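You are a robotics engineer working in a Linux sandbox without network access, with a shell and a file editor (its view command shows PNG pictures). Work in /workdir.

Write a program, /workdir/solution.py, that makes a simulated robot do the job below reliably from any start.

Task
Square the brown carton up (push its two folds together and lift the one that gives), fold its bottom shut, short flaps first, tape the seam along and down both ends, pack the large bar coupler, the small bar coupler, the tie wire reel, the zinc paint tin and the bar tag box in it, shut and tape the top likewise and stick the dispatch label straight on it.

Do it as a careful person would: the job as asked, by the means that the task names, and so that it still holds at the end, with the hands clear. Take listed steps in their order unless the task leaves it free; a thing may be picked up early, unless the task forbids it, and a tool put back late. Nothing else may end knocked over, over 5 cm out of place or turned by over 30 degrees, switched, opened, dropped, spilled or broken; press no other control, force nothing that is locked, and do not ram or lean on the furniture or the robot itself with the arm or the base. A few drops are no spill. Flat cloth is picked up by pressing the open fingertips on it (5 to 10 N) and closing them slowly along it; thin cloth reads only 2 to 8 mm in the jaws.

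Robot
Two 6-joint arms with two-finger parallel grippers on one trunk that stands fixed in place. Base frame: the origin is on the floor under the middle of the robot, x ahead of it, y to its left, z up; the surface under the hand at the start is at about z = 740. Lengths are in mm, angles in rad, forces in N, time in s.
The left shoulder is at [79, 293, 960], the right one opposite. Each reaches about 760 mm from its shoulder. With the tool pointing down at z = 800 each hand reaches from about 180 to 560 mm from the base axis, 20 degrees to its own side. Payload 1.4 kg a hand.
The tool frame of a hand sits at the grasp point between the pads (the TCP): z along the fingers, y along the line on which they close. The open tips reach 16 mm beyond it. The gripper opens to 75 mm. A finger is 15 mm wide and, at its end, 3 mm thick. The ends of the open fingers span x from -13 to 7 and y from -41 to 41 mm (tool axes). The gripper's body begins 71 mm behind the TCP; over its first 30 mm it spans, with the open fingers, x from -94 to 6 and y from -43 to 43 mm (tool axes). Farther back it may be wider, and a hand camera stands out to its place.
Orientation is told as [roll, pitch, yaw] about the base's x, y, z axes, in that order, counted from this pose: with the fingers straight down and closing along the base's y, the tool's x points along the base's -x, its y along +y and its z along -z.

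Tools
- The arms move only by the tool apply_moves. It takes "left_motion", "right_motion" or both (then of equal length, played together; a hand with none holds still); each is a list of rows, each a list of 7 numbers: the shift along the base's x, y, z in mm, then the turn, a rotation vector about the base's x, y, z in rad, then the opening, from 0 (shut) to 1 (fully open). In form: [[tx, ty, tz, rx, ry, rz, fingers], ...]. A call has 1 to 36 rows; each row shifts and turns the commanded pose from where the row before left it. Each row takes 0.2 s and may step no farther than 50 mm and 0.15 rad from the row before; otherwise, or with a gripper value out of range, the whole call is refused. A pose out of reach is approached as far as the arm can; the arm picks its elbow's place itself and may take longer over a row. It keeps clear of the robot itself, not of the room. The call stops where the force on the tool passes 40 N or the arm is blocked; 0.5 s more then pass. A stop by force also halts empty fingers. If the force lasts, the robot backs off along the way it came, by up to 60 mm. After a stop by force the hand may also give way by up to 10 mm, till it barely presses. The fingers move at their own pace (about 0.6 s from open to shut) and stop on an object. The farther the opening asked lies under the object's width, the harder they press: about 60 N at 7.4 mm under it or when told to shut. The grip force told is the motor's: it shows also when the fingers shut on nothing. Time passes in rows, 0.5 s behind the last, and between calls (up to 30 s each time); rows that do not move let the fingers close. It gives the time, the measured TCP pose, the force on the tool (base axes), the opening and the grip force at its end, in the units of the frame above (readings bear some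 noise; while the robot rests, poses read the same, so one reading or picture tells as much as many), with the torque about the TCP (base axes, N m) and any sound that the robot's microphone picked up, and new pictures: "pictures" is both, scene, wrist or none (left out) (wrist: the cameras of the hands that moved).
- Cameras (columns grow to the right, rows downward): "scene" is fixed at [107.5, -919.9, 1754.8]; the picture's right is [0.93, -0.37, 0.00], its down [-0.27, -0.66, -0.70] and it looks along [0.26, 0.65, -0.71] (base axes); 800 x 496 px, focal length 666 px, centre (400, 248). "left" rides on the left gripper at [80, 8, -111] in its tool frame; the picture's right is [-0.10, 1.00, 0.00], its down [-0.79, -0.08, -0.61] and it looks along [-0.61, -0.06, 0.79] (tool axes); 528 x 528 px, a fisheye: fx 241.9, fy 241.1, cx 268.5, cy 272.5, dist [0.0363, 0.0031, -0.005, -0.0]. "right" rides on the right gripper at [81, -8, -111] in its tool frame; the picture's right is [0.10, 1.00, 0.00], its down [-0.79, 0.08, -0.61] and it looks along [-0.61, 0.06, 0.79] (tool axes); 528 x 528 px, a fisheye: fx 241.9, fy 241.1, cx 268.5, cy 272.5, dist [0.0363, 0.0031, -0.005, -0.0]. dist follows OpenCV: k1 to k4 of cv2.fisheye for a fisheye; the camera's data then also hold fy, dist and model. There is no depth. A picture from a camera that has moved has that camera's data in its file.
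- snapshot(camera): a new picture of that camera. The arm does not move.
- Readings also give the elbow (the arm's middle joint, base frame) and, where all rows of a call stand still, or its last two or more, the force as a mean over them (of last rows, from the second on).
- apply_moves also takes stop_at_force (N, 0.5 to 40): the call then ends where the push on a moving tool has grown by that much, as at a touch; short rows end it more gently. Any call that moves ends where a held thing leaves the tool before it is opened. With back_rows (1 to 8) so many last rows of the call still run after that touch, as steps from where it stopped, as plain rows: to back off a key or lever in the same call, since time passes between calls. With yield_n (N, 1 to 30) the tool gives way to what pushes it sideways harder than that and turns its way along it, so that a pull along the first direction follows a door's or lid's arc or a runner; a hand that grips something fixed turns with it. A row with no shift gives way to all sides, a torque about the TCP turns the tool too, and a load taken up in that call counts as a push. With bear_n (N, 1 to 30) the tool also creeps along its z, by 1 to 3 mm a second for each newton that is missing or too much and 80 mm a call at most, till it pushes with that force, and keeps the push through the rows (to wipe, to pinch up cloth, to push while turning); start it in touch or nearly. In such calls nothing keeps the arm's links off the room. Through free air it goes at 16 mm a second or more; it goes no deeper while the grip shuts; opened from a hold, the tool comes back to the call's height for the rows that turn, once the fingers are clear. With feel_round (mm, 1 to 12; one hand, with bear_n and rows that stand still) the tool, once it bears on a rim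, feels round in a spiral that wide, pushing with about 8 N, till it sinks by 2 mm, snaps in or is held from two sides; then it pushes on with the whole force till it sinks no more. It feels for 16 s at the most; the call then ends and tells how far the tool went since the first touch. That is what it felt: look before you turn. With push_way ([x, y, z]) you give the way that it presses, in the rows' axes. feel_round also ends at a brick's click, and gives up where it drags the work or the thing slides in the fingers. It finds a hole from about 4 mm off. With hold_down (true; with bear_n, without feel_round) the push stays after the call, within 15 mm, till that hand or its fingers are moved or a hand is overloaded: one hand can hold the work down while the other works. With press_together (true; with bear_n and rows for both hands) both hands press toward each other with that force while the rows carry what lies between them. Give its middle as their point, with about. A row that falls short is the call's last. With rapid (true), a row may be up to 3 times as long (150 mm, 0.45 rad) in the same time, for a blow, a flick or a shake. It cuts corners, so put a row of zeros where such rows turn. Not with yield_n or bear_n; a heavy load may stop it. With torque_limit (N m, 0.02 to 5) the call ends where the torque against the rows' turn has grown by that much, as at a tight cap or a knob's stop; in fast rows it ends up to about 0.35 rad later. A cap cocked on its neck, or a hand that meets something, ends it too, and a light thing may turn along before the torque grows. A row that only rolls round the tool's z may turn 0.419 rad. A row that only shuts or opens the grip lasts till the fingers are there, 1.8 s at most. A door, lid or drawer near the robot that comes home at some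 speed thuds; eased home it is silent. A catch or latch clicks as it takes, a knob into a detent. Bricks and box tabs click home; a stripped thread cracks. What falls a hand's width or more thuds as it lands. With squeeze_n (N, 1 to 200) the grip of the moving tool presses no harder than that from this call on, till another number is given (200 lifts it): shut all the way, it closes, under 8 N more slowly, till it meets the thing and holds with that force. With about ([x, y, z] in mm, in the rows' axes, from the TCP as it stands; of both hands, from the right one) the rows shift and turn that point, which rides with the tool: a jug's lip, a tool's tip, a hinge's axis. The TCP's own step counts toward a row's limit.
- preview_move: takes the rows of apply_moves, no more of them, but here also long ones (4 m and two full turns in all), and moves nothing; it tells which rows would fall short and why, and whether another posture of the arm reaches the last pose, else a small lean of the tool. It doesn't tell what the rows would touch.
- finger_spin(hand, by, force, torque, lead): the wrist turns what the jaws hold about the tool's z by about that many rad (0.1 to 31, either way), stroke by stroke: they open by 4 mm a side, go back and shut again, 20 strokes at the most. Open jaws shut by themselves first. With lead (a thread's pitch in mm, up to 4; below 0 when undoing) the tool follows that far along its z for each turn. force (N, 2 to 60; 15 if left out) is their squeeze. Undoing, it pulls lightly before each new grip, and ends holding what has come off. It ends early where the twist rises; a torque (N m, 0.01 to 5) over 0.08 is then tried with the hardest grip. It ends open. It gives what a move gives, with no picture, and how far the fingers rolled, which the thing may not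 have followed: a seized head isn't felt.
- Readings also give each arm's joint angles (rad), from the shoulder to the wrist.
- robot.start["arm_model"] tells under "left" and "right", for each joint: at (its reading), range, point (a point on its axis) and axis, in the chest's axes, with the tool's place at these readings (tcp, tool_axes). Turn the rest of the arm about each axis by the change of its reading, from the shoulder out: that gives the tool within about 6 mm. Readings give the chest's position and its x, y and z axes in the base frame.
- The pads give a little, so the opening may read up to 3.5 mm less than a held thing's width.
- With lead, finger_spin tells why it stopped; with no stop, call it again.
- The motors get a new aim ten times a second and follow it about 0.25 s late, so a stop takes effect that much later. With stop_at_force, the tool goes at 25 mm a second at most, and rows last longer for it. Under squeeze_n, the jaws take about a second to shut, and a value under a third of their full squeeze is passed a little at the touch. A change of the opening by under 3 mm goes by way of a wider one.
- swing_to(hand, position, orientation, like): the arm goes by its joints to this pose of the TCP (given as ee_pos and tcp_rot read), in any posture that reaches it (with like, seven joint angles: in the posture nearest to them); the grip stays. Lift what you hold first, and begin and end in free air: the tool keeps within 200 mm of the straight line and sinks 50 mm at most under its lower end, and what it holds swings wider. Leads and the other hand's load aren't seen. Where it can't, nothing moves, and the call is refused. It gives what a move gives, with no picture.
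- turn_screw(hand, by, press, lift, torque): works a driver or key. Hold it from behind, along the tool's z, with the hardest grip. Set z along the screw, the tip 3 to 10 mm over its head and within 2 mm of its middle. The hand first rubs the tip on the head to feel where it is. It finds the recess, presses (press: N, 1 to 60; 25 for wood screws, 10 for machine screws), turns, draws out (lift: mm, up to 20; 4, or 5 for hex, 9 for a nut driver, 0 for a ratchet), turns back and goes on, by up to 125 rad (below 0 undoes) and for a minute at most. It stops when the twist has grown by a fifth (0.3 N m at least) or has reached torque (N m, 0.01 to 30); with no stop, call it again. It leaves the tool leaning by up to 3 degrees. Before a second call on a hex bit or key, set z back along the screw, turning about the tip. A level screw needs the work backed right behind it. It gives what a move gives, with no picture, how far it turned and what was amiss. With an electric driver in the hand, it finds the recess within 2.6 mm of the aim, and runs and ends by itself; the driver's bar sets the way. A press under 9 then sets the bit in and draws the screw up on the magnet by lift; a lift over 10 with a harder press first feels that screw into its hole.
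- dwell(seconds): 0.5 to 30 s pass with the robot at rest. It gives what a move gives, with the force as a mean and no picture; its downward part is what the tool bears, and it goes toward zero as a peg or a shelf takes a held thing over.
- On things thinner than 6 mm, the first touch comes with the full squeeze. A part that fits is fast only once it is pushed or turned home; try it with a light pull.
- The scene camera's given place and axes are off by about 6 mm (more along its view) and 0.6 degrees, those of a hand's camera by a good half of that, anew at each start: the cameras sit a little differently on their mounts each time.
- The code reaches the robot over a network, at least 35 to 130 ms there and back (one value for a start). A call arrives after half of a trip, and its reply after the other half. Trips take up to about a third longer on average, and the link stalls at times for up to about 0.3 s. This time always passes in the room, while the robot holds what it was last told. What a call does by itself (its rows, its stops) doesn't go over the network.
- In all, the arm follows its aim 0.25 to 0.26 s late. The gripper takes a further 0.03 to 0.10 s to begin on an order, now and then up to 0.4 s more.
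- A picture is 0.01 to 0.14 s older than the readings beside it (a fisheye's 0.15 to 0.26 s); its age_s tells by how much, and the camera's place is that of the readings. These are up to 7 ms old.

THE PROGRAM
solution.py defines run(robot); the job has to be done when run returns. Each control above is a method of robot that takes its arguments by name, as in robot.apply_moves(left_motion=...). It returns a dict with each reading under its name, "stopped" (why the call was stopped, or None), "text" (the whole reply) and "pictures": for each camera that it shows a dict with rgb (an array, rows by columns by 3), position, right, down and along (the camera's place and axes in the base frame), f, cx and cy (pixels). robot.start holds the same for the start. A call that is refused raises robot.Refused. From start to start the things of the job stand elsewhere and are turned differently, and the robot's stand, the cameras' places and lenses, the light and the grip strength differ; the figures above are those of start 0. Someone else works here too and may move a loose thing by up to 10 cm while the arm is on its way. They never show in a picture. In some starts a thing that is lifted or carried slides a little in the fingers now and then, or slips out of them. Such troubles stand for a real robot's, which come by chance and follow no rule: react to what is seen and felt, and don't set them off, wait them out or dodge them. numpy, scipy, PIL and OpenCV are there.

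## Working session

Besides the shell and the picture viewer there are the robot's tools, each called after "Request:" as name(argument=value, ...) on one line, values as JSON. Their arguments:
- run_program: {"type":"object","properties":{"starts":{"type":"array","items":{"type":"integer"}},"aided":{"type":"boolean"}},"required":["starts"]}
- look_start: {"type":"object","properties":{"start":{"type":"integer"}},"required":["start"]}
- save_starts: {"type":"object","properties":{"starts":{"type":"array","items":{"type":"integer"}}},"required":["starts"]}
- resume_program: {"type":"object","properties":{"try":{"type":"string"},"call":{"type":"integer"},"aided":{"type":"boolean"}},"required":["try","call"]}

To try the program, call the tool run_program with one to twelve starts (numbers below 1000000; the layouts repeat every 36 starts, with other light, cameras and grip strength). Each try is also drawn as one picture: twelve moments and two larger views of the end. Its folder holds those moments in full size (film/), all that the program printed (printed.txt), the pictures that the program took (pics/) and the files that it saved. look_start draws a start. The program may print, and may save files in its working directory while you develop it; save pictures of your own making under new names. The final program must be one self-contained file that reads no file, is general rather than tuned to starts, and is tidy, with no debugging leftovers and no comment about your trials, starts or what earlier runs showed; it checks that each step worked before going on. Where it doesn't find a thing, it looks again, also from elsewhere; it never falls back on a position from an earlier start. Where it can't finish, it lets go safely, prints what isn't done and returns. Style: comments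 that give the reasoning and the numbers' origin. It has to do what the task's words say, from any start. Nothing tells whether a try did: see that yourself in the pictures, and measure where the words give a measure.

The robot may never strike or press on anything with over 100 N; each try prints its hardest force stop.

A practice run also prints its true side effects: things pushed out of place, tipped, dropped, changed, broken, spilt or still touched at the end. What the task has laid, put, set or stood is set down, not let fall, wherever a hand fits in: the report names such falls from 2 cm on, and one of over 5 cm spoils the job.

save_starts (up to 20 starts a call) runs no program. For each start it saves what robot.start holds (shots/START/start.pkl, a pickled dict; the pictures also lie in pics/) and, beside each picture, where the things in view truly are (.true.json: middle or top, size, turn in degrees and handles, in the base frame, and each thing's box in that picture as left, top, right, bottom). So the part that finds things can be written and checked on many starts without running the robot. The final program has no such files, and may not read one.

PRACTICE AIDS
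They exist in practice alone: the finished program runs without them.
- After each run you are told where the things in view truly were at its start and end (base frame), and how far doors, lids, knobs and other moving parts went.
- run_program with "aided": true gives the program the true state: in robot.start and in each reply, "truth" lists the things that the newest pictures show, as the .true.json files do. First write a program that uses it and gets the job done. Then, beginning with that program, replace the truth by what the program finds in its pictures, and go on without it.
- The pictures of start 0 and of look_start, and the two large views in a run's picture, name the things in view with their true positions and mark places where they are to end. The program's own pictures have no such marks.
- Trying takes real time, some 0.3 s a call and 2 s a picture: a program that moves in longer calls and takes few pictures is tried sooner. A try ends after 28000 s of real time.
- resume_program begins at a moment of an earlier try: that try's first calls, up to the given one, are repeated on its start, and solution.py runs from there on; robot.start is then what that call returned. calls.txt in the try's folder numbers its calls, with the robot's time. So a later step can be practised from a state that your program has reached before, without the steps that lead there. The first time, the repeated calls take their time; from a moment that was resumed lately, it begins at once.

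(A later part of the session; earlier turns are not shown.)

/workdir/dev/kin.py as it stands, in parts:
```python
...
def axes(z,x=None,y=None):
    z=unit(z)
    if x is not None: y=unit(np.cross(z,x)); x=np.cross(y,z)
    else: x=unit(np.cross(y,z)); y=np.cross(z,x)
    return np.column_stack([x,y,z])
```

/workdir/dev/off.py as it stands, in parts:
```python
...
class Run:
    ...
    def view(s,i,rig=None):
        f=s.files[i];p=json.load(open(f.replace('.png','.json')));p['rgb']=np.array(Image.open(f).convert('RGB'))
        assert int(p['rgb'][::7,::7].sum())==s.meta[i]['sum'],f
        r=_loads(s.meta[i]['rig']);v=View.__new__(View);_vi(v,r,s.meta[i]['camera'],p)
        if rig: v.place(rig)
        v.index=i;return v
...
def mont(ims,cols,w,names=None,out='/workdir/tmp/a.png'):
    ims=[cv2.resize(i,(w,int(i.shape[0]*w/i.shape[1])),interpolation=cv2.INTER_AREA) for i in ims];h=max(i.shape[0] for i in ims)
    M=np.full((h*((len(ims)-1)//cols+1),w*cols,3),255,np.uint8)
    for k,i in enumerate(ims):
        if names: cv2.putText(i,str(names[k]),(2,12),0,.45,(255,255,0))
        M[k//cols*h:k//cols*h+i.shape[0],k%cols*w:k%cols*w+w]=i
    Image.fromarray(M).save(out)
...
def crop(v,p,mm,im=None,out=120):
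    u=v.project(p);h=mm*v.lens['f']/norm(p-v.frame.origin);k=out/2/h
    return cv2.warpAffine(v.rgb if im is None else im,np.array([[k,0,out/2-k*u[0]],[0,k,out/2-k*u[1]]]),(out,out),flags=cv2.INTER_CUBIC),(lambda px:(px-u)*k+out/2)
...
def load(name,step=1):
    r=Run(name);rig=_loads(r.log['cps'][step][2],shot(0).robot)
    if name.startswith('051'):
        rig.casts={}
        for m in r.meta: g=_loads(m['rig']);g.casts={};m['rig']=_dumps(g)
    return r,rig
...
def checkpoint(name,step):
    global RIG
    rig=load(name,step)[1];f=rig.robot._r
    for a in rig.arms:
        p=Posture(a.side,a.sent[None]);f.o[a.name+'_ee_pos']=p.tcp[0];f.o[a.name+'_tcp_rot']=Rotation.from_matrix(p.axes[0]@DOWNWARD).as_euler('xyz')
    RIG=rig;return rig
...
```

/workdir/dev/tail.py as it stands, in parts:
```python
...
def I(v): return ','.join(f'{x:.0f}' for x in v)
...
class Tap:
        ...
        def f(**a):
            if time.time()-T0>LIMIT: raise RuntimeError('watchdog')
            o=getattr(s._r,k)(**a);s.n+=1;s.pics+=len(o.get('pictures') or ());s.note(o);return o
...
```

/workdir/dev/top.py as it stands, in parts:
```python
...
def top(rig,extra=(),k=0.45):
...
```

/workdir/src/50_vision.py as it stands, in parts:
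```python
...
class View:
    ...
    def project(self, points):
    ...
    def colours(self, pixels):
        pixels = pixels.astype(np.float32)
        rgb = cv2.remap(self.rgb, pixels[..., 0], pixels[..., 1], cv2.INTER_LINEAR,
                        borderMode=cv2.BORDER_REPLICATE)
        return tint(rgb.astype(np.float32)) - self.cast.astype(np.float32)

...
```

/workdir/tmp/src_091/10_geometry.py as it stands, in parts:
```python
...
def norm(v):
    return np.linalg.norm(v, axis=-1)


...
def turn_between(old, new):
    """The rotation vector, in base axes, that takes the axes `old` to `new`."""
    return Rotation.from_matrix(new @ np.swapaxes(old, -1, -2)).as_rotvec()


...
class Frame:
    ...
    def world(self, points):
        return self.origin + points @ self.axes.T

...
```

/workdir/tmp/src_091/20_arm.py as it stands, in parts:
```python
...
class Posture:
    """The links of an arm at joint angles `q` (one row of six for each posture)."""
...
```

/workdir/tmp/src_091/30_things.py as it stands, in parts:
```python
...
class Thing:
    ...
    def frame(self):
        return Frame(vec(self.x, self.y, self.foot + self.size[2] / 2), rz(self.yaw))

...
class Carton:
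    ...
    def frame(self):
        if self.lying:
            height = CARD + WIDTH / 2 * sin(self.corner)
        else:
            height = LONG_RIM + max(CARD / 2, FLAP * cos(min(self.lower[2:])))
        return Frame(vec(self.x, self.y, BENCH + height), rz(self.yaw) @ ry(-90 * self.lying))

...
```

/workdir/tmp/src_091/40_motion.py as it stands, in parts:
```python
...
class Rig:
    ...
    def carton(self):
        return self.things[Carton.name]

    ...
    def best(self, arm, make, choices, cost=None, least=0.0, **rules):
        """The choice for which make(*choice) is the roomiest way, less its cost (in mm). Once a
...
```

```bash
cd /workdir; cat src/60_square.py src/62_turn.py; cat dev/top.py | cut -c1-250; cat > tmp/t.py <<'E'
exec(open('/workdir/dev/off.py').read());exec(open('/workdir/dev/top.py').read())
ims=[]
for n in('091_start44','091_start54'):
    rig=checkpoint(n,1);ims.append(top(rig));print([(t.name[:6],I([t.x,t.y,t.yaw])) for t in rig.things.values()],I(rig.bench.frame.origin),rig.bench.frame.axes[:2,0]*100)
for n in('091_start44','091_start54'): ims.append(np.array(Image.open(f'/workdir/runs/{n}/pics/000_scene.png').convert('RGB')))
mont(ims,2,560)
E
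python3 tmp/t.py
```

```text
# ---------------------------------------------------------------------------------------------
# Squaring the carton up
# ---------------------------------------------------------------------------------------------

def at_fold(carton, arm, along, pitch, corner=None, raised=0.0, push=0.0):
    """The shut fingertips in the groove of the left or the right fold of the lying carton.

    Between the two folds lies a crease that stays on the bench. The right fold rises about it
    as the corner opens; the left one can be `raised` about it."""
    corner = carton.corner if corner is None else corner
    crease = carton.ground.child((along, WIDTH / 2 * cos(carton.corner) - LENGTH / 2, 0))
    left = crease(0, LENGTH * cos(raised) - 1, LENGTH * sin(raised))
    right = crease(0, 3 - WIDTH * cos(corner), CARD + WIDTH * sin(corner))
    # Leaning by 33 degrees, the fingers meet the card with the very edge of their tips.
    lean = -33 - 0.6 * raised if arm.side > 0 else 33 + 0.1 * corner
    return Aim(left if arm.side > 0 else right, crease.axes @ rx(lean) @ ry(-pitch) @ DOWNWARD,
               force=arm.side * push * unit(right - left))


FOLD_CHOICES = list(itertools.product((-24, -12, 0, 12, 24), (0, 5, 10, 15, 20, 28)))
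AT_CARTON = {"ignore": ("carton",), "touch": ("bench",), "beside": False}


def squaring_way(carton, arm, along, pitch):
    """The poses of squaring in outline, to judge the room by."""
    hold = partial(at_fold, carton, arm, along, pitch)
    beside = hold().shifted(carton.ground.axes @ vec(0, 11 * arm.side, 0))
    return [beside.shifted(55 * UP), beside, hold(push=15), hold(45, push=6), hold(90, 0, 5),
            hold(90, 50, 2), hold(78).shifted(carton.ground.axes @ vec(0, 60 * arm.side, 30))][:7 - (arm.side > 0)]


def squaring_room(rig, carton, arm, ignore=()):
    ways = [squaring_way(carton, arm, along, pitch) for along, pitch in FOLD_CHOICES
            if pitch in (10, 20)]
    return rig.rate(arm, ways, **{**AT_CARTON, "ignore": ("carton", *ignore)}).max()


def room_around(rig, carton, ignore=()):
    """How far the carton keeps from the other things."""
    points = np.vstack([prism.hull() for prism in carton.prisms()])
    return min(min(shape.distance(points).min(),
                   min(prism.distance(shape.frame.origin) for prism in carton.prisms()))
               for shape in rig.obstacles(("carton", *ignore, *[good.name for good in rig.packed])))


def slide_flat(rig):
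    """If the hands cannot get at both folds, take the flat carton by its side edges and slide it
    to the nearest place where they can. It returns whether that was needed."""
    def workable(carton, room):
        return all(squaring_room(rig, carton, arm, GOODS) > room for arm in rig.arms[::-1])

    def on_the_way(change, share):
        return rig.carton.changed(share * vec(*change))

    if workable(rig.carton, 8):
        return False
    changes = sorted(itertools.product(range(-120, 181, 20), range(-60, 181, 15), range(-40, 56, 5)),
                     key=lambda change: norm(change * vec(1, 1, 2)))
    tight = min(room_around(rig, rig.carton, GOODS), 12) - 4
    change = next((change for change in changes
                   if abs(on_the_way(change, 1).yaw) < 25
                   and rig.bench.distance(on_the_way(change, 1).ground.origin) < -110
                   and all(room_around(rig, on_the_way(change, s), GOODS) > tight for s in (1, 0.6, 0.3))
                   and workable(on_the_way(change, 1), 14)), None)
    if change is None:
        raise Setback("there is no place where both hands reach the folds")
    goal = on_the_way(change, 1)
    print("  slide", change)  # DEV

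    def hold(carton, arm, along, lean, pitch, roll, out=0):
        return Aim(carton.ground(along, arm.side * ((LENGTH + WIDTH) / 2 + 2 + out), 3),
                   carton.ground.axes @ rx(-lean * arm.side) @ ry(-pitch) @ DOWNWARD
                   @ rz(-arm.side * roll))

    def way(arm, *choice):
        beside = hold(rig.carton, arm, *choice, 10)
        return [beside.shifted(60 * UP), beside, hold(goal, arm, *choice, 8)]

    choices = list(itertools.product(range(-120, 121, 24), (4, 15), (0, 15, 30, 45),
                                     (-70, -50, 0, 45, 90)))
    make_room(rig, lambda gone: min(
        room_around(rig, goal, gone) - 5,
        rig.rate(rig.left, [way(rig.left, *choice) for choice in choices],
                 **{**AT_CARTON, "ignore": ("carton", *gone)}).max() - 3), goal)
    chosen = line_up(rig, partial(locate_carton, rig), way, choices, rig.arms,
                     lambda along, lean, pitch, roll: abs(along) / 12 - lean / 3
                     + (pitch + abs(roll)) / 20, **AT_CARTON)
    rig.move({arm: way(arm, *chosen[arm])[:2] for arm in rig.arms})
    ways = {arm: [arm.aim.but(force=-1.2 * UP)] for arm in rig.arms}
    change = goal.x - rig.carton.x, goal.y - rig.carton.y, goal.yaw - rig.carton.yaw
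    # 4 N hold it well, and are less than half of what would make it buckle. The tips rest on the
    # bench with 1.2 N, or they might pass over the edges, which are only 7 mm high.
    for share, push in ((0, 0), (0, 4), (0.5, 4), (1, 4), (1, 0)):
        aims = {arm: hold(on_the_way(change, share), arm, *chosen[arm]) for arm in rig.arms}
        for arm, aim in aims.items():
            across = unit(aims[rig.other(arm)].point - aim.point)
            ways[arm].append(aim.but(force=push * across - 1.2 * UP))
    rig.move(ways, 45)
    rig.note(goal)
    rig.move({arm: way(arm, *chosen[arm])[1::-1] for arm in rig.arms})
    locate_carton(rig, look(rig, "left", "right"))
    return True


def unfold(rig, hold, height):
    """Push the folds of the flat carton together and lift the right one until it gives.
    The folds are 7 mm thick, so the tips take their heights from a touch of the bench."""
    left, right = rig.arms
    outward = {arm: rig.carton.ground.axes[:, 1] * arm.side for arm in rig.arms}

    def level(arm, out, z, force=ZERO):
        return hold[arm]().but(point=vec(*(hold[arm]().point + out * outward[arm])[:2], z),
                               force=force)

    rig.move({arm: [level(arm, 11, BENCH + 55), level(arm, 11, BENCH + 8)] for arm in rig.arms})
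    rig.move({arm: [level(arm, 11, BENCH + 2), level(arm, 11, BENCH + 2, -3 * UP)]
              for arm in rig.arms}, 25)
    floor = {arm: arm.tool(*TIP)[2] for arm in rig.arms}
    z = floor[right] + height
    for out in (11, 8, 5):
        rig.move({left: [level(left, out - 2, floor[left], -UP)], right: [level(right, out, z)]}, 25)
        z += floor[right] + height - right.tool(*TIP)[2]
    for push, lift in ((3, 0), (6, 0), (6, 25), (9, 25), (12, 25), (15, 25), (18, 25), (21, 25)):
        rig.move({left: [level(left, 0, floor[left], -push * outward[left] - 3 * UP)] * 4,
                  right: [level(right, 0, z + lift,
                                -push * outward[right] + (lift > 0) * (0.5 - 0.075 * push) * UP)]},
                 25)
        if -right.lag @ outward[right] - left.lag @ outward[left] > 25:
            raise Setback("a fingertip slipped off its fold")
        if right.tool(*TIP)[2] > floor[right] + height + 16:
            return
    raise Setback("the fold does not give")


def opened(carton, corner):
    """The lying carton at another corner angle, with its lower wall where it was."""
    x, y, _ = carton.ground(0, WIDTH / 2 * (cos(carton.corner) - cos(corner)), 0)
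    return replace(carton, x=x, y=y, corner=corner)


def square_up(rig):
    """Open the flat carton, and bend its corners past square so that they stay near it."""
    gather(rig)
    for _ in range(3):
        if rig.carton.corner > 8 or not slide_flat(rig):
            break
    make_room(rig, lambda gone: squaring_room(rig, rig.carton, rig.left, gone) - 5)
    chosen = line_up(rig, partial(locate_carton, rig),
                     lambda arm, *choice: squaring_way(rig.carton, arm, *choice), FOLD_CHOICES,
                     rig.arms, lambda along, pitch: abs(along) / 6 + abs(pitch - 8) / 1.5,
                     **AT_CARTON)
    carton = rig.carton
    hold = {arm: partial(at_fold, carton, arm, *chosen[arm]) for arm in rig.arms}
    if carton.corner < 8:
        unfold(rig, hold, (7.5, 6.0, 9.0)[rig.attempt % 3])
    else:
        rig.move({arm: [*squaring_way(carton, arm, *chosen[arm])[:2], hold[arm]()] for arm in rig.arms})
    corners = np.linspace(max(carton.corner, 11), 90, 12)[1:]
    rig.maybe = [opened(carton, corner) for corner in (27, 55, 79)]
    rig.move({arm: [hold[arm](c, 0, np.interp(c, (11, 35, 60, 90), (11, 6, 4, 2.5))) for c in corners]
              for arm in rig.arms}, 45)
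    # Let go now, the corners would spring back to 27 degrees; bent to their end at 135 they rest
    # near 80. Raising the left fold does that without the carton leaning over the things.
    angles = [*np.linspace(0, 47, 11), *np.linspace(42, 1, 8)]
    inward = -carton.ground.axes[:, 1]
    rig.move({rig.right: [hold[rig.right](90).but(force=-7.5 * UP)],
              rig.left: [hold[rig.left](90, a).but(force=(2.2 - a / 50) * inward
                                                   + (0 < i < 11) * (1.5 - a / 100) * UP)
                         for i, a in enumerate(angles)]}, 75)
    fold = hold[rig.right](78)
    rig.move({rig.left: [hold[rig.left]().shifted(35 * UP - 12 * inward)],
              rig.right: [fold, fold.shifted(25 * UP + 20 * inward),
                          fold.shifted(35 * UP + 60 * inward)]}, 45)
    rig.note(opened(carton, 79))
    locate_carton(rig, look(rig, "left", "right"), opened(carton, 35))
    if rig.carton.corner < 68:
        raise Setback(f"the corners sprang back to {rig.carton.corner:.0f} degrees")
# ---------------------------------------------------------------------------------------------
# Carrying and turning the carton
# ---------------------------------------------------------------------------------------------

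HANG = 60.0  # so far above its centre of gravity the carton hangs, between two fingertips


def tipped(carton):
    """The carton after a quarter turn away from the robot."""
    if carton.lying:
        return replace(carton, lying=False)
    return replace(carton, lying=True, corner=180 - carton.corner,
                   upper=carton.lower, lower=carton.upper)


def pivot(carton, arm, offset):
    """The point of an end wall that lies by `offset` from the centre of gravity. Shutting the
    flaps at one mouth moves that centre by 14 mm toward the other."""
    wall = carton.wall(arm.name)
    shift = 14 * (carton.lower == SHUT) - 14 * (carton.upper == SHUT)
    # A little toward the sharp corners, the tips press the carton square instead of flat.
    aside = 0.45 * (90 - carton.corner)
    return wall.world(vec(CARD / 2 + 2, aside, shift) + (offset @ wall.axes) * (0, 1, 1))


def carrying_way(carton, goal, arm, first, second, dip, roll):
    """Take the carton by its ends, lift it and set it down as `goal`. Taken on the side that is to
    come up, it swings round by its own weight, and only then goes to the left, where the feeder
    stands. `first` and `second` are the fingers' headings."""
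    outward = [arm.side * each.ground.axes[:, 1] for each in (carton, goal)]
    tips = carton.lying != goal.lying
    hang = HANG if tips else 18  # with the flaps folded in, there is no card higher up
    start = pivot(carton, arm, hang * (-carton.ground.axes[:, 0] if tips else UP))
    take = Aim(start, pointing(carton.yaw - arm.side * first, dip, roll))
    put = Aim(pivot(goal, arm, hang * UP), pointing(goal.yaw - arm.side * second, dip, roll))
    high = BENCH + math.hypot(tips * (start[2] - BENCH), put.point[2] - BENCH) + 15
    over = put.shifted((high - put.point[2]) * UP)
    return [take.shifted(30 * outward[0]), take, take.shifted((15 + 15 * tips) * UP),
            over.shifted(vec(0, min(carton.y - goal.y, 0), 0)), over, put, put.shifted(30 * outward[1])]


def carrying_choices(carton, goal, arm):
    """Those with which nothing but a corner of the tips touches the wall."""
    def clear(each, heading, dip, roll):
        axes, normal = pointing(each.yaw - arm.side * heading, dip, roll), each.wall(arm.name).axes[:, 0]
        return headroom(axes, normal) > 6 and -normal @ axes[:, 2] < cos(12)
    headings = range(30, 111, 10)
    return [(first, second, dip, roll) for dip in (5, 15, 25, 35) for roll in range(-180, 180, 30)
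            for second in headings if clear(goal, second, dip, roll)
            for first in headings if abs(first - second) < 35 and clear(carton, first, dip, roll)]


def carry(rig, place, tip):
    """Bring the carton to a place (x, y, yaw), with or without a quarter turn."""
    def there(carton):
        return replace(carton, x=place[0], y=place[1], yaw=place[2])

    def goal():
        return replace(there(tipped(rig.carton) if tip else rig.carton), corner=90)

    def way(arm, *choice):
        return carrying_way(rig.carton, goal(), arm, *choice)

    def room(gone):
        ways = [way(rig.left, *choice) for choice in carrying_choices(rig.carton, goal(), rig.left)[::5]]
        return min(room_around(rig, goal(), gone) - berth_for_goods(goal()),
                   rig.rate(rig.left, ways, ignore=("carton", *gone), beside=False).max() - 4)

    make_room(rig, room, goal())
    chosen = line_up(rig, partial(locate_carton, rig), way,
                     lambda arm: carrying_choices(rig.carton, goal(), arm), rig.arms,
                     lambda first, second, dip, roll: (abs(first - 75) + abs(second - 75) + dip) / 8,
                     ignore=("carton", *[good.name for good in rig.packed]), beside=False)
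    print("  carry", chosen.values())  # DEV
    ways = {arm: way(arm, *chosen[arm]) for arm in rig.arms}
    rig.move({arm: ways[arm][:1] for arm in rig.arms})
    rig.settle(*rig.arms, within=3)
    # The carton weighs 1.1 N, and a tip slides on card at about half of what it presses with.
    weight = 1.1 + sum(WEIGHTS[good.name] for good in rig.packed)
    held = {arm: [aim.but(force=(3.5 + 1.35 * weight) * unit(facing.point - aim.point) + weight / 2 * UP)
                  for aim, facing in zip(ways[arm], ways[rig.other(arm)])] for arm in rig.arms}
    rig.maybe = there(rig.carton), goal()
    rig.move({arm: [ways[arm][1], held[arm][1]] for arm in rig.arms}, 35)
    rig.move({arm: held[arm][2:5] for arm in rig.arms}, 50)
    rig.move({arm: [held[arm][5], *ways[arm][5:]] for arm in rig.arms}, 30)
    rig.note(goal())
    locate_carton(rig, look(rig, "left", "right"), rig.maybe[0])


def berth_for_goods(carton):
    """Where the carton stays for packing, a hand must still fit in beside it."""
    return 30 if not carton.lying and carton.lower == SHUT else 10


def workable(rig, carton, room, folding=True):
    """Whether the hands have so much room to fold and tape the carton where it stands."""
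    carton, taper = replace(carton, corner=90, upper=OPEN), copy.copy(rig.right)
    taper.load, depths = Thing(GUN, 0, 0, 0).taken(GUN_IN_HAND), {"left": 155, "right": 135}
    tasks = [(taper, [sum(taping_way(carton, GUN_IN_HAND), [])])]
    if folding:
        tasks += [(rig.left, [long_flap_way(carton, side, dip, 79 - 15 * carton.taped)[::2]
                              for dip in (-6, 6, 18)]) for side in SIDES[2:]]
        tasks += [(arm, [short_flap_way(carton, depths, arm, *choice)[::3]])
                  for arm, choice in zip(rig.arms, ((85, 30, 82), (60, 22, 15)))]
    return all(rig.rate(arm, ways, ignore=("carton", GUN, *GOODS), beside=False).max() > room
               for arm, ways in tasks)


def work_place(rig, carton):
    """Where the carton, lying or standing as given, is best worked on. By the arms' ranges that is
    a little to the right of the middle, and further out for the lower work on its top."""
    wish = replace(carton, x=440 + 20 * (berth_for_goods(carton) > 10), y=-137, yaw=6, corner=90)
    changes = sorted(itertools.product(range(-45, 46, 15), range(-40, 41, 8), (-4, 0, 4)),
                     key=lambda change: norm(change * vec(0.5, 1, 4)))
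    for room in (10, 2):
        found = []
        for change in changes:
            place, cost = wish.changed(change), norm(change * vec(0.5, 1, 4))
            if found and cost > min(found)[0]:
                break
            if (room_around(rig, place, GOODS) > room + 3
                    and rig.bench.distance(place.ground.origin) < -WIDTH / 2 - 25):
                cost += 22 * (room_around(rig, place, (FEEDER,)) < berth_for_goods(place))
                if (not found or cost < min(found)[0]) and (place.lying or workable(rig, place, room)):
                    found.append((cost, place.x, place.y, place.yaw))
        if found:
            print("  place", room, I(min(found)))  # DEV
            return min(found)[1:]
    raise Setback("there is no place where both hands can work on the carton")


def tip_over(rig):
    carry(rig, work_place(rig, tipped(rig.carton)), True)


def put_right(rig, folding=True):
    """Bring the carton back if it has been pushed out of the hands' range."""
    if not workable(rig, rig.carton, 0 if folding else 3, folding):
        carry(rig, work_place(rig, rig.carton), False)


def stand_up(rig):
    if rig.carton.lying and rig.carton.corner < 60:
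        square_up(rig)
    if rig.carton.lying:
        tip_over(rig)
    if rig.carton.lying:
        raise Setback("the carton fell back")


def turn_over(rig):
    """Two quarter turns bring the taped bottom down."""
    for _ in range(2):
        if rig.carton.lying or rig.carton.upper == SHUT:
            tip_over(rig)
    if rig.carton.lying or rig.carton.lower != SHUT:
        raise Setback("the carton fell back")
# top views: top(rig) -> image
def top(rig,extra=(),k=0.45):
    im=np.full((int(1100*k),int(1500*k),3),255,np.uint8)
    P=lambda p:np.c_[(600-p[:,1])*k,(1000-p[:,0])*k].astype(np.int32)
    for x in range(0,1000,100): cv2.line(im,*map(tuple,P(np.array([[x,600],[x,-900]])).tolist()),(225,225,225));cv2.putText(im,str(x),tuple(P(np.array([[x,600]]))[0].tolist()),0,.3,(0,0,0))
    for y in range(-900,600,100): cv2.line(im,*map(tuple,P(np.array([[-100,y],[1000,y]])).tolist()),(225,225,225));cv2.putText(im,str(y),tuple(P(np.array([[975,y]]))[0].tolist()),0,.3,(0,0,0))
    for s,c in [(rig.bench,(0,150,0)),*[(t,(120,120,120)) for t in TRUNK],*[(s,(160,100,30) if 'carton' in s.name else (200,0,0) if s.name==GUN else (0,0,200)) for s in rig.obstacles()],*[(p,(255,0,255)) for e in extra for p in e.prisms()]]:
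        cv2.polylines(im,[cv2.convexHull(P(s.hull()))],True,c)
    return im
[('carton', '186,-438,-54'), ('tape g', '-128,-583,-35'), ('label ', '438,-228,136'), ('bar ta', '591,-107,-56'), ('tie wi', '327,-153,0'), ('zinc p', '369,-69,0'), ('small ', '370,50,-48'), ('large ', '484,31,8')] 283,-475,740 [ 69.9 -71.5]
[('carton', '193,-383,-45'), ('tape g', '-99,-617,-35'), ('label ', '526,-294,134'), ('bar ta', '567,-138,-42'), ('tie wi', '414,-148,0'), ('zinc p', '423,37,0'), ('small ', '632,-99,-44'), ('large ', '350,-6,28')] 301,-500,740 [ 68.9 -72.5]
```

View /workdir/tmp/a.png

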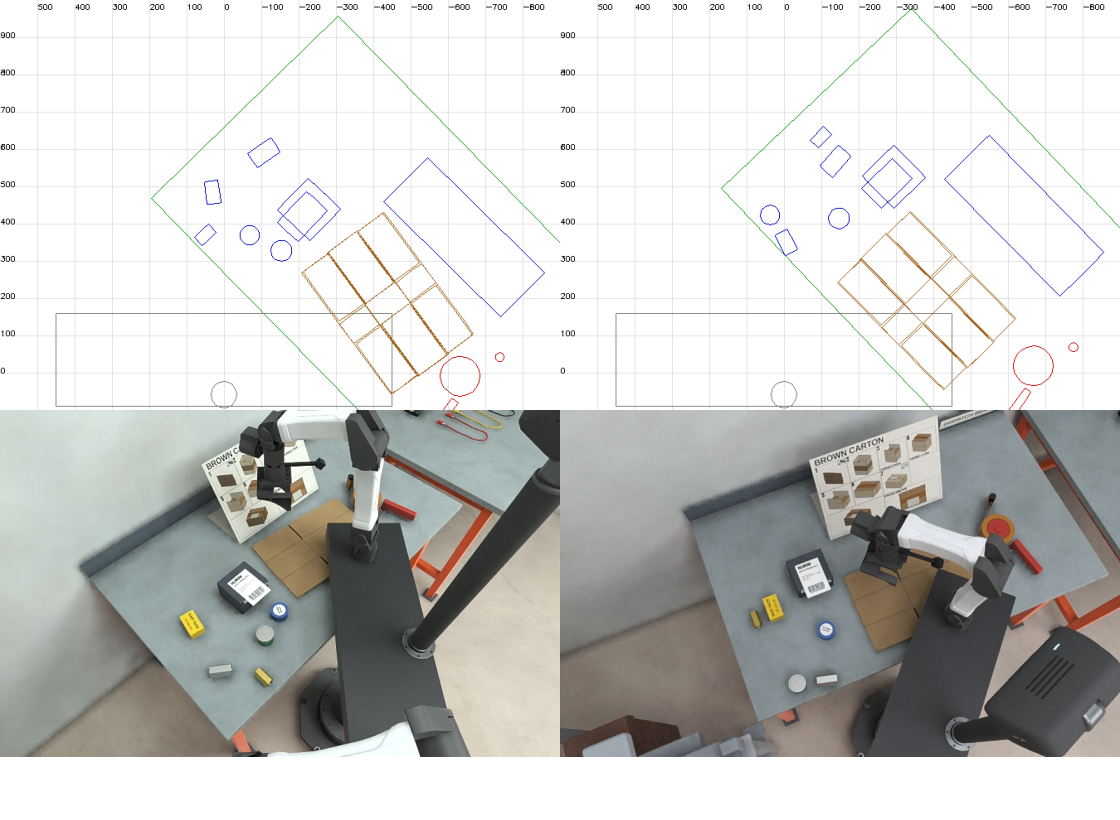

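```bash
cd /workdir; grep -n "== [45]" runs/091_start45/out.txt; ls runs/090_start37/pics | grep png | sed 's/.png//' | awk -F_ '$1>495' | tr '\n' ' '; python3 - <<'E'
exec(open('/workdir/dev/off.py').read())
r=Run('091_start45');end=r.log['cps'][5][1];ims=[]
for i,m in enumerate(r.meta):
    if m['camera']=='left' and end-14<=m['call']<=end:
        v=r.view(i);f=r.rig(i).carton.frame;P=f.world(np.array([(0,123.5,z) for z in(22,32,42)]));print(i,v.colours(v.project(P)[None])[0,:,0]*100)
        im,g=crop(v,P[1],120,out=330)
        for u in g(v.project(P)): cv2.circle(im,tuple(map(int,u)),2,(255,0,255),-1)
        ims.append(im)
mont(ims,4,330)
E
```

```text
35:== 4 tape the bottom call 104 t 200.8 pics 57 cpu 49 wall 435
73:== 5 turn the carton over call 215 t 410.6 pics 87 cpu 73 wall 799
498_left 499_right 500_scene 505_left 506_scene 507_right 528_left 529_right 530_scene 534_left 535_scene 536_right 545_right 546_scene 550_left 551_right 552_scene 554_right 562_left 563_scene 564_right 585_left 586_right 587_scene 592_left 593_scene 595_left 596_scene 598_right 627_right 628_scene 629_scene 631_right 632_scene 634_left 635_scene 637_left 643_left 644_scene 646_right 647_scene 667_right 668_scene 83 [101.7 104.2  95.3]
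85 [59.5 62.1 87.9]
```

View /workdir/tmp/a.png

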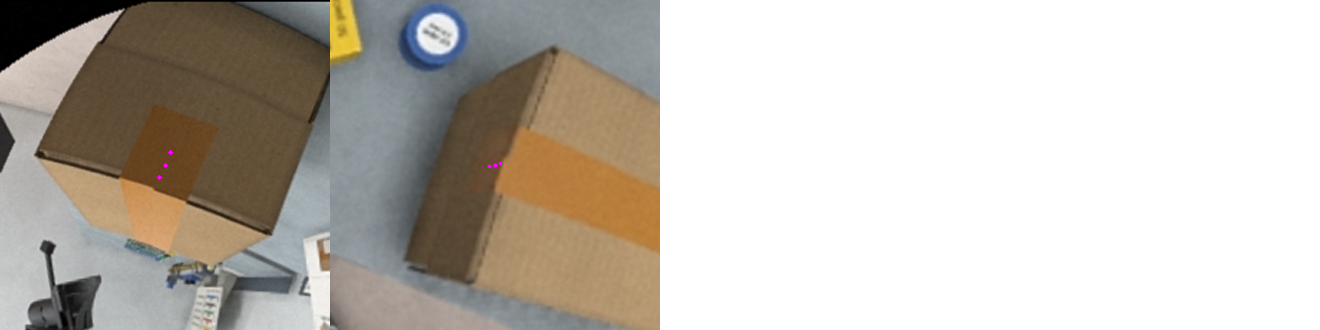

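```bash
cd /workdir; sed -n 465,530p runs/090_start37/calls.txt | awk '{printf "%s:%.1f%s ",$1,$2-p,substr($4,1,1);p=$2}'; echo; sed -n 560,592p runs/090_start37/calls.txt | awk '{printf "%s:%.1f%s ",$1,$2-p,substr($4,1,1);p=$2}'; echo; python3 - <<'E'
exec(open('/workdir/dev/off.py').read())
for d in sorted(glob.glob('/workdir/runs/091*')+glob.glob('/workdir/runs/089*')):
    L=pickle.load(open(d+'/log.pkl','rb'));o=[]
    for st in(4,12):
        if st+1 not in L['cps']: continue
        a,b=L['cps'][st][1],L['cps'][st+1][1];best=[]
        for name,n,cmd,read,e in L['fric']:
            if name=='left' and a<n<=b:
                p=Posture(1,np.vstack([cmd,read]));best.append((norm(p.tcp[:-1]-p.tcp[-1]).max(),np.degrees(norm(turn_between(p.axes[:-1],p.axes[-1])).max()),np.degrees(np.abs(cmd-read).max()),n))
        o.append(I(np.max(best,0)[:3]))
    print(d[-11:],*o,end=' | ')
E
grep -h "blocked" runs/0[789]*/out.txt | grep "\*\*" | cut -c1-130 | sort | uniq | head -20
```

```text
465:947.2s 466:4.6a 467:4.5a 468:3.2a 469:0.1s 470:0.0s 471:0.8s 472:0.9a 473:3.9a 474:14.6a 475:0.7a 476:0.8a 477:6.7a 478:0.8a 479:0.7a 480:3.2a 481:2.3a 482:3.4a 483:5.3a 484:3.9a 485:3.5a 486:0.9a 487:2.8a 488:2.0a 489:0.9s 490:3.4a 491:0.0s 492:0.1s 493:0.0s 494:2.9s 495:7.6a 496:3.2a 497:0.1s 498:0.0s 499:0.7s 500:4.6a 501:4.4a 502:0.7a 503:0.8a 504:0.8a 505:2.5a 506:1.2a 507:2.3a 508:0.1s 509:0.0s 510:1.8a 511:2.4a 512:5.9a 513:0.1s 514:0.0s 515:0.1s 516:6.2a 517:0.0s 518:1.9a 519:1.7a 520:1.2a 521:1.3a 522:5.3a 523:4.6a 524:3.2a 525:0.0s 526:0.1s 527:0.5s 528:0.9a 529:3.9a 530:11.7a 
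560:1180.3s 561:0.8a 562:3.9a 563:11.4a 564:0.8a 565:0.7a 566:6.6a 567:3.2a 568:2.3a 569:3.4a 570:5.3a 571:3.5a 572:3.0a 573:4.7a 574:0.8a 575:0.7a 576:5.4a 577:0.7a 578:2.2a 579:3.3a 580:2.4a 581:8.5a 582:7.1a 583:0.8a 584:0.7a 585:2.4a 586:1.1a 587:2.4a 588:0.0s 589:0.1s 590:0.7s 591:7.3a 592:0.0s 
089_start16 425,67,106 | /089_start2 436,67,110 443,59,99 | 089_start23 420,75,109 430,69,62 | 089_start27 433,74,101 446,62,62 | 089_start28 422,67,104 | 089_start29 | 089_start30 441,74,83 444,69,92 | 089_start31 441,67,113 443,66,98 | 089_start32 412,68,96 426,70,97 | 089_start33 421,69,91 424,74,96 | 089_start34 433,70,66 432,81,98 | 089_start35 424,66,106 432,70,84 | 091_start37 430,74,108 438,72,55 | 091_start39 423,76,100 431,62,56 | 091_start40 430,72,66 445,62,80 | 091_start41 436,74,101 436,76,90 | 091_start42 427,66,103 436,68,60 | 091_start43 433,68,112 433,73,61 | 091_start44 | 091_start45 445,76,77 445,60,93 | 091_start46 424,67,103 437,77,78 | 091_start47 417,67,89 433,58,103 | 091_start52 429,75,80 438,78,102 | 091_start54 |    ** 130 stopped in row 31 (left hand): the arm was blocked (hand on something outside); the commanded pose is now the measured o
   ** 141 stopped in row 17 (left hand): the arm was blocked (hand on something outside); the commanded pose is now the measured o
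   ** 149 stopped in row 26 (right hand): the arm was blocked; the commanded pose is now the measured one {'stopped in row 26 (rig
   ** 151 stopped in row 25 (right hand): the arm was blocked; the commanded pose is now the measured one {'stopped in row 25 (rig
   ** 152 stopped in row 7 (left hand): the arm was blocked (hand on something outside); the commanded pose is now the measured on
   ** 169 stopped in row 30 (left hand): the arm was blocked (hand on something outside); the commanded pose is now the measured o
   ** 180 stopped in row 31 (left hand): the arm was blocked (hand on something outside); the commanded pose is now the measured o
   ** 181 stopped in row 31 (left hand): the arm was blocked (hand on something outside); the commanded pose is now the measured o
   ** 181 stopped in row 34 (right hand): the arm was blocked; the commanded pose is now the measured one {'stopped in row 34 (rig
   ** 182 stopped in row 31 (left hand): the arm was blocked (hand on something outside); the commanded pose is now the measured o
   ** 194 stopped in row 30 (left hand): the arm was blocked (hand on something outside); the commanded pose is now the measured o
   ** 197 stopped in row 17 (left hand): the arm was blocked (hand on something outside); the commanded pose is now the measured o
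   ** 201 stopped in row 17 (left hand): the arm was blocked (hand on something outside); the commanded pose is now the measured o
   ** 206 stopped in row 30 (left hand): the arm was blocked (hand on something outside); the commanded pose is now the measured o
   ** 216 stopped in row 17 (left hand): the arm was blocked (hand on something outside); the commanded pose is now the measured o
   ** 221 stopped in row 30 (left hand): the arm was blocked (hand on something outside); the commanded pose is now the measured o
   ** 231 stopped in row 12 (left hand): the arm was blocked (hand on something outside); the commanded pose is now the measured o
   ** 234 stopped in row 13 (left hand): the arm was blocked (hand on something outside); the commanded pose is now the measured o
   ** 238 stopped in row 17 (left hand): the arm was blocked (hand on something outside); the commanded pose is now the measured o
   ** 241 stopped in row 20 (right hand): the arm was blocked; the commanded pose is now the measured one {'stopped in row 20 (rig
```

```bash
cd /workdir && ls && ls src dev && wc -l src/*.py && ls runs | tail -30
```

```text
dev
pics
runs
shots
solution.py
src
start0
tmp
dev:
b.py
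cal1.py
cal2.py
cal3.py
cam.py
crop.py
drv.py
dry.py
dryall.sh
drypack.py
flaps.py
gun.py
gunback.py
kin.py
last.sh
lay.py
lay2.py
lay3.py
mk.py
mk.sh
mont.py
o
off.py
p1.py
p10.py
p11.py
p12.py
p13.py
p14.py
p15.py
p16.py
p17.py
p18.py
p19.py
p2.py
p20.py
p21.py
p22.py
p23.py
p24.py
p25.py
p3.py
p4.py
p5.py
p6.py
p7.py
p8.py
p9.py
pic.py
pp.py
s
sh.py
stress.py
stubs.py
sub.py
tail.py
tapelen.py
top.py
tr.py
tt.py
v
x_truth.py

src:
00_head.py
10_geometry.py
20_arm.py
30_things.py
40_motion.py
50_vision.py
55_calibrate.py
57_survey.py
58_handle.py
60_square.py
62_turn.py
64_flaps.py
66_tape.py
68_pack.py
70_label.py
90_run.py
    32 src/00_head.py
    89 src/10_geometry.py
   242 src/20_arm.py
   202 src/30_things.py
   415 src/40_motion.py
   343 src/50_vision.py
   144 src/55_calibrate.py
   254 src/57_survey.py
   112 src/58_handle.py
   177 src/60_square.py
   157 src/62_turn.py
   148 src/64_flaps.py
   373 src/66_tape.py
   306 src/68_pack.py
   161 src/70_label.py
   109 src/90_run.py
  3264 total
089_start16
089_start2
089_start23
089_start27
089_start28
089_start29
089_start30
089_start31
089_start32
089_start33
089_start34
089_start35
090_start36
090_start37
090_start38
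090_start52
090_start64
090_start65
091_start37
091_start39
091_start40
091_start41
091_start42
091_start43
091_start44
091_start45
091_start46
091_start47
091_start52
091_start54
```

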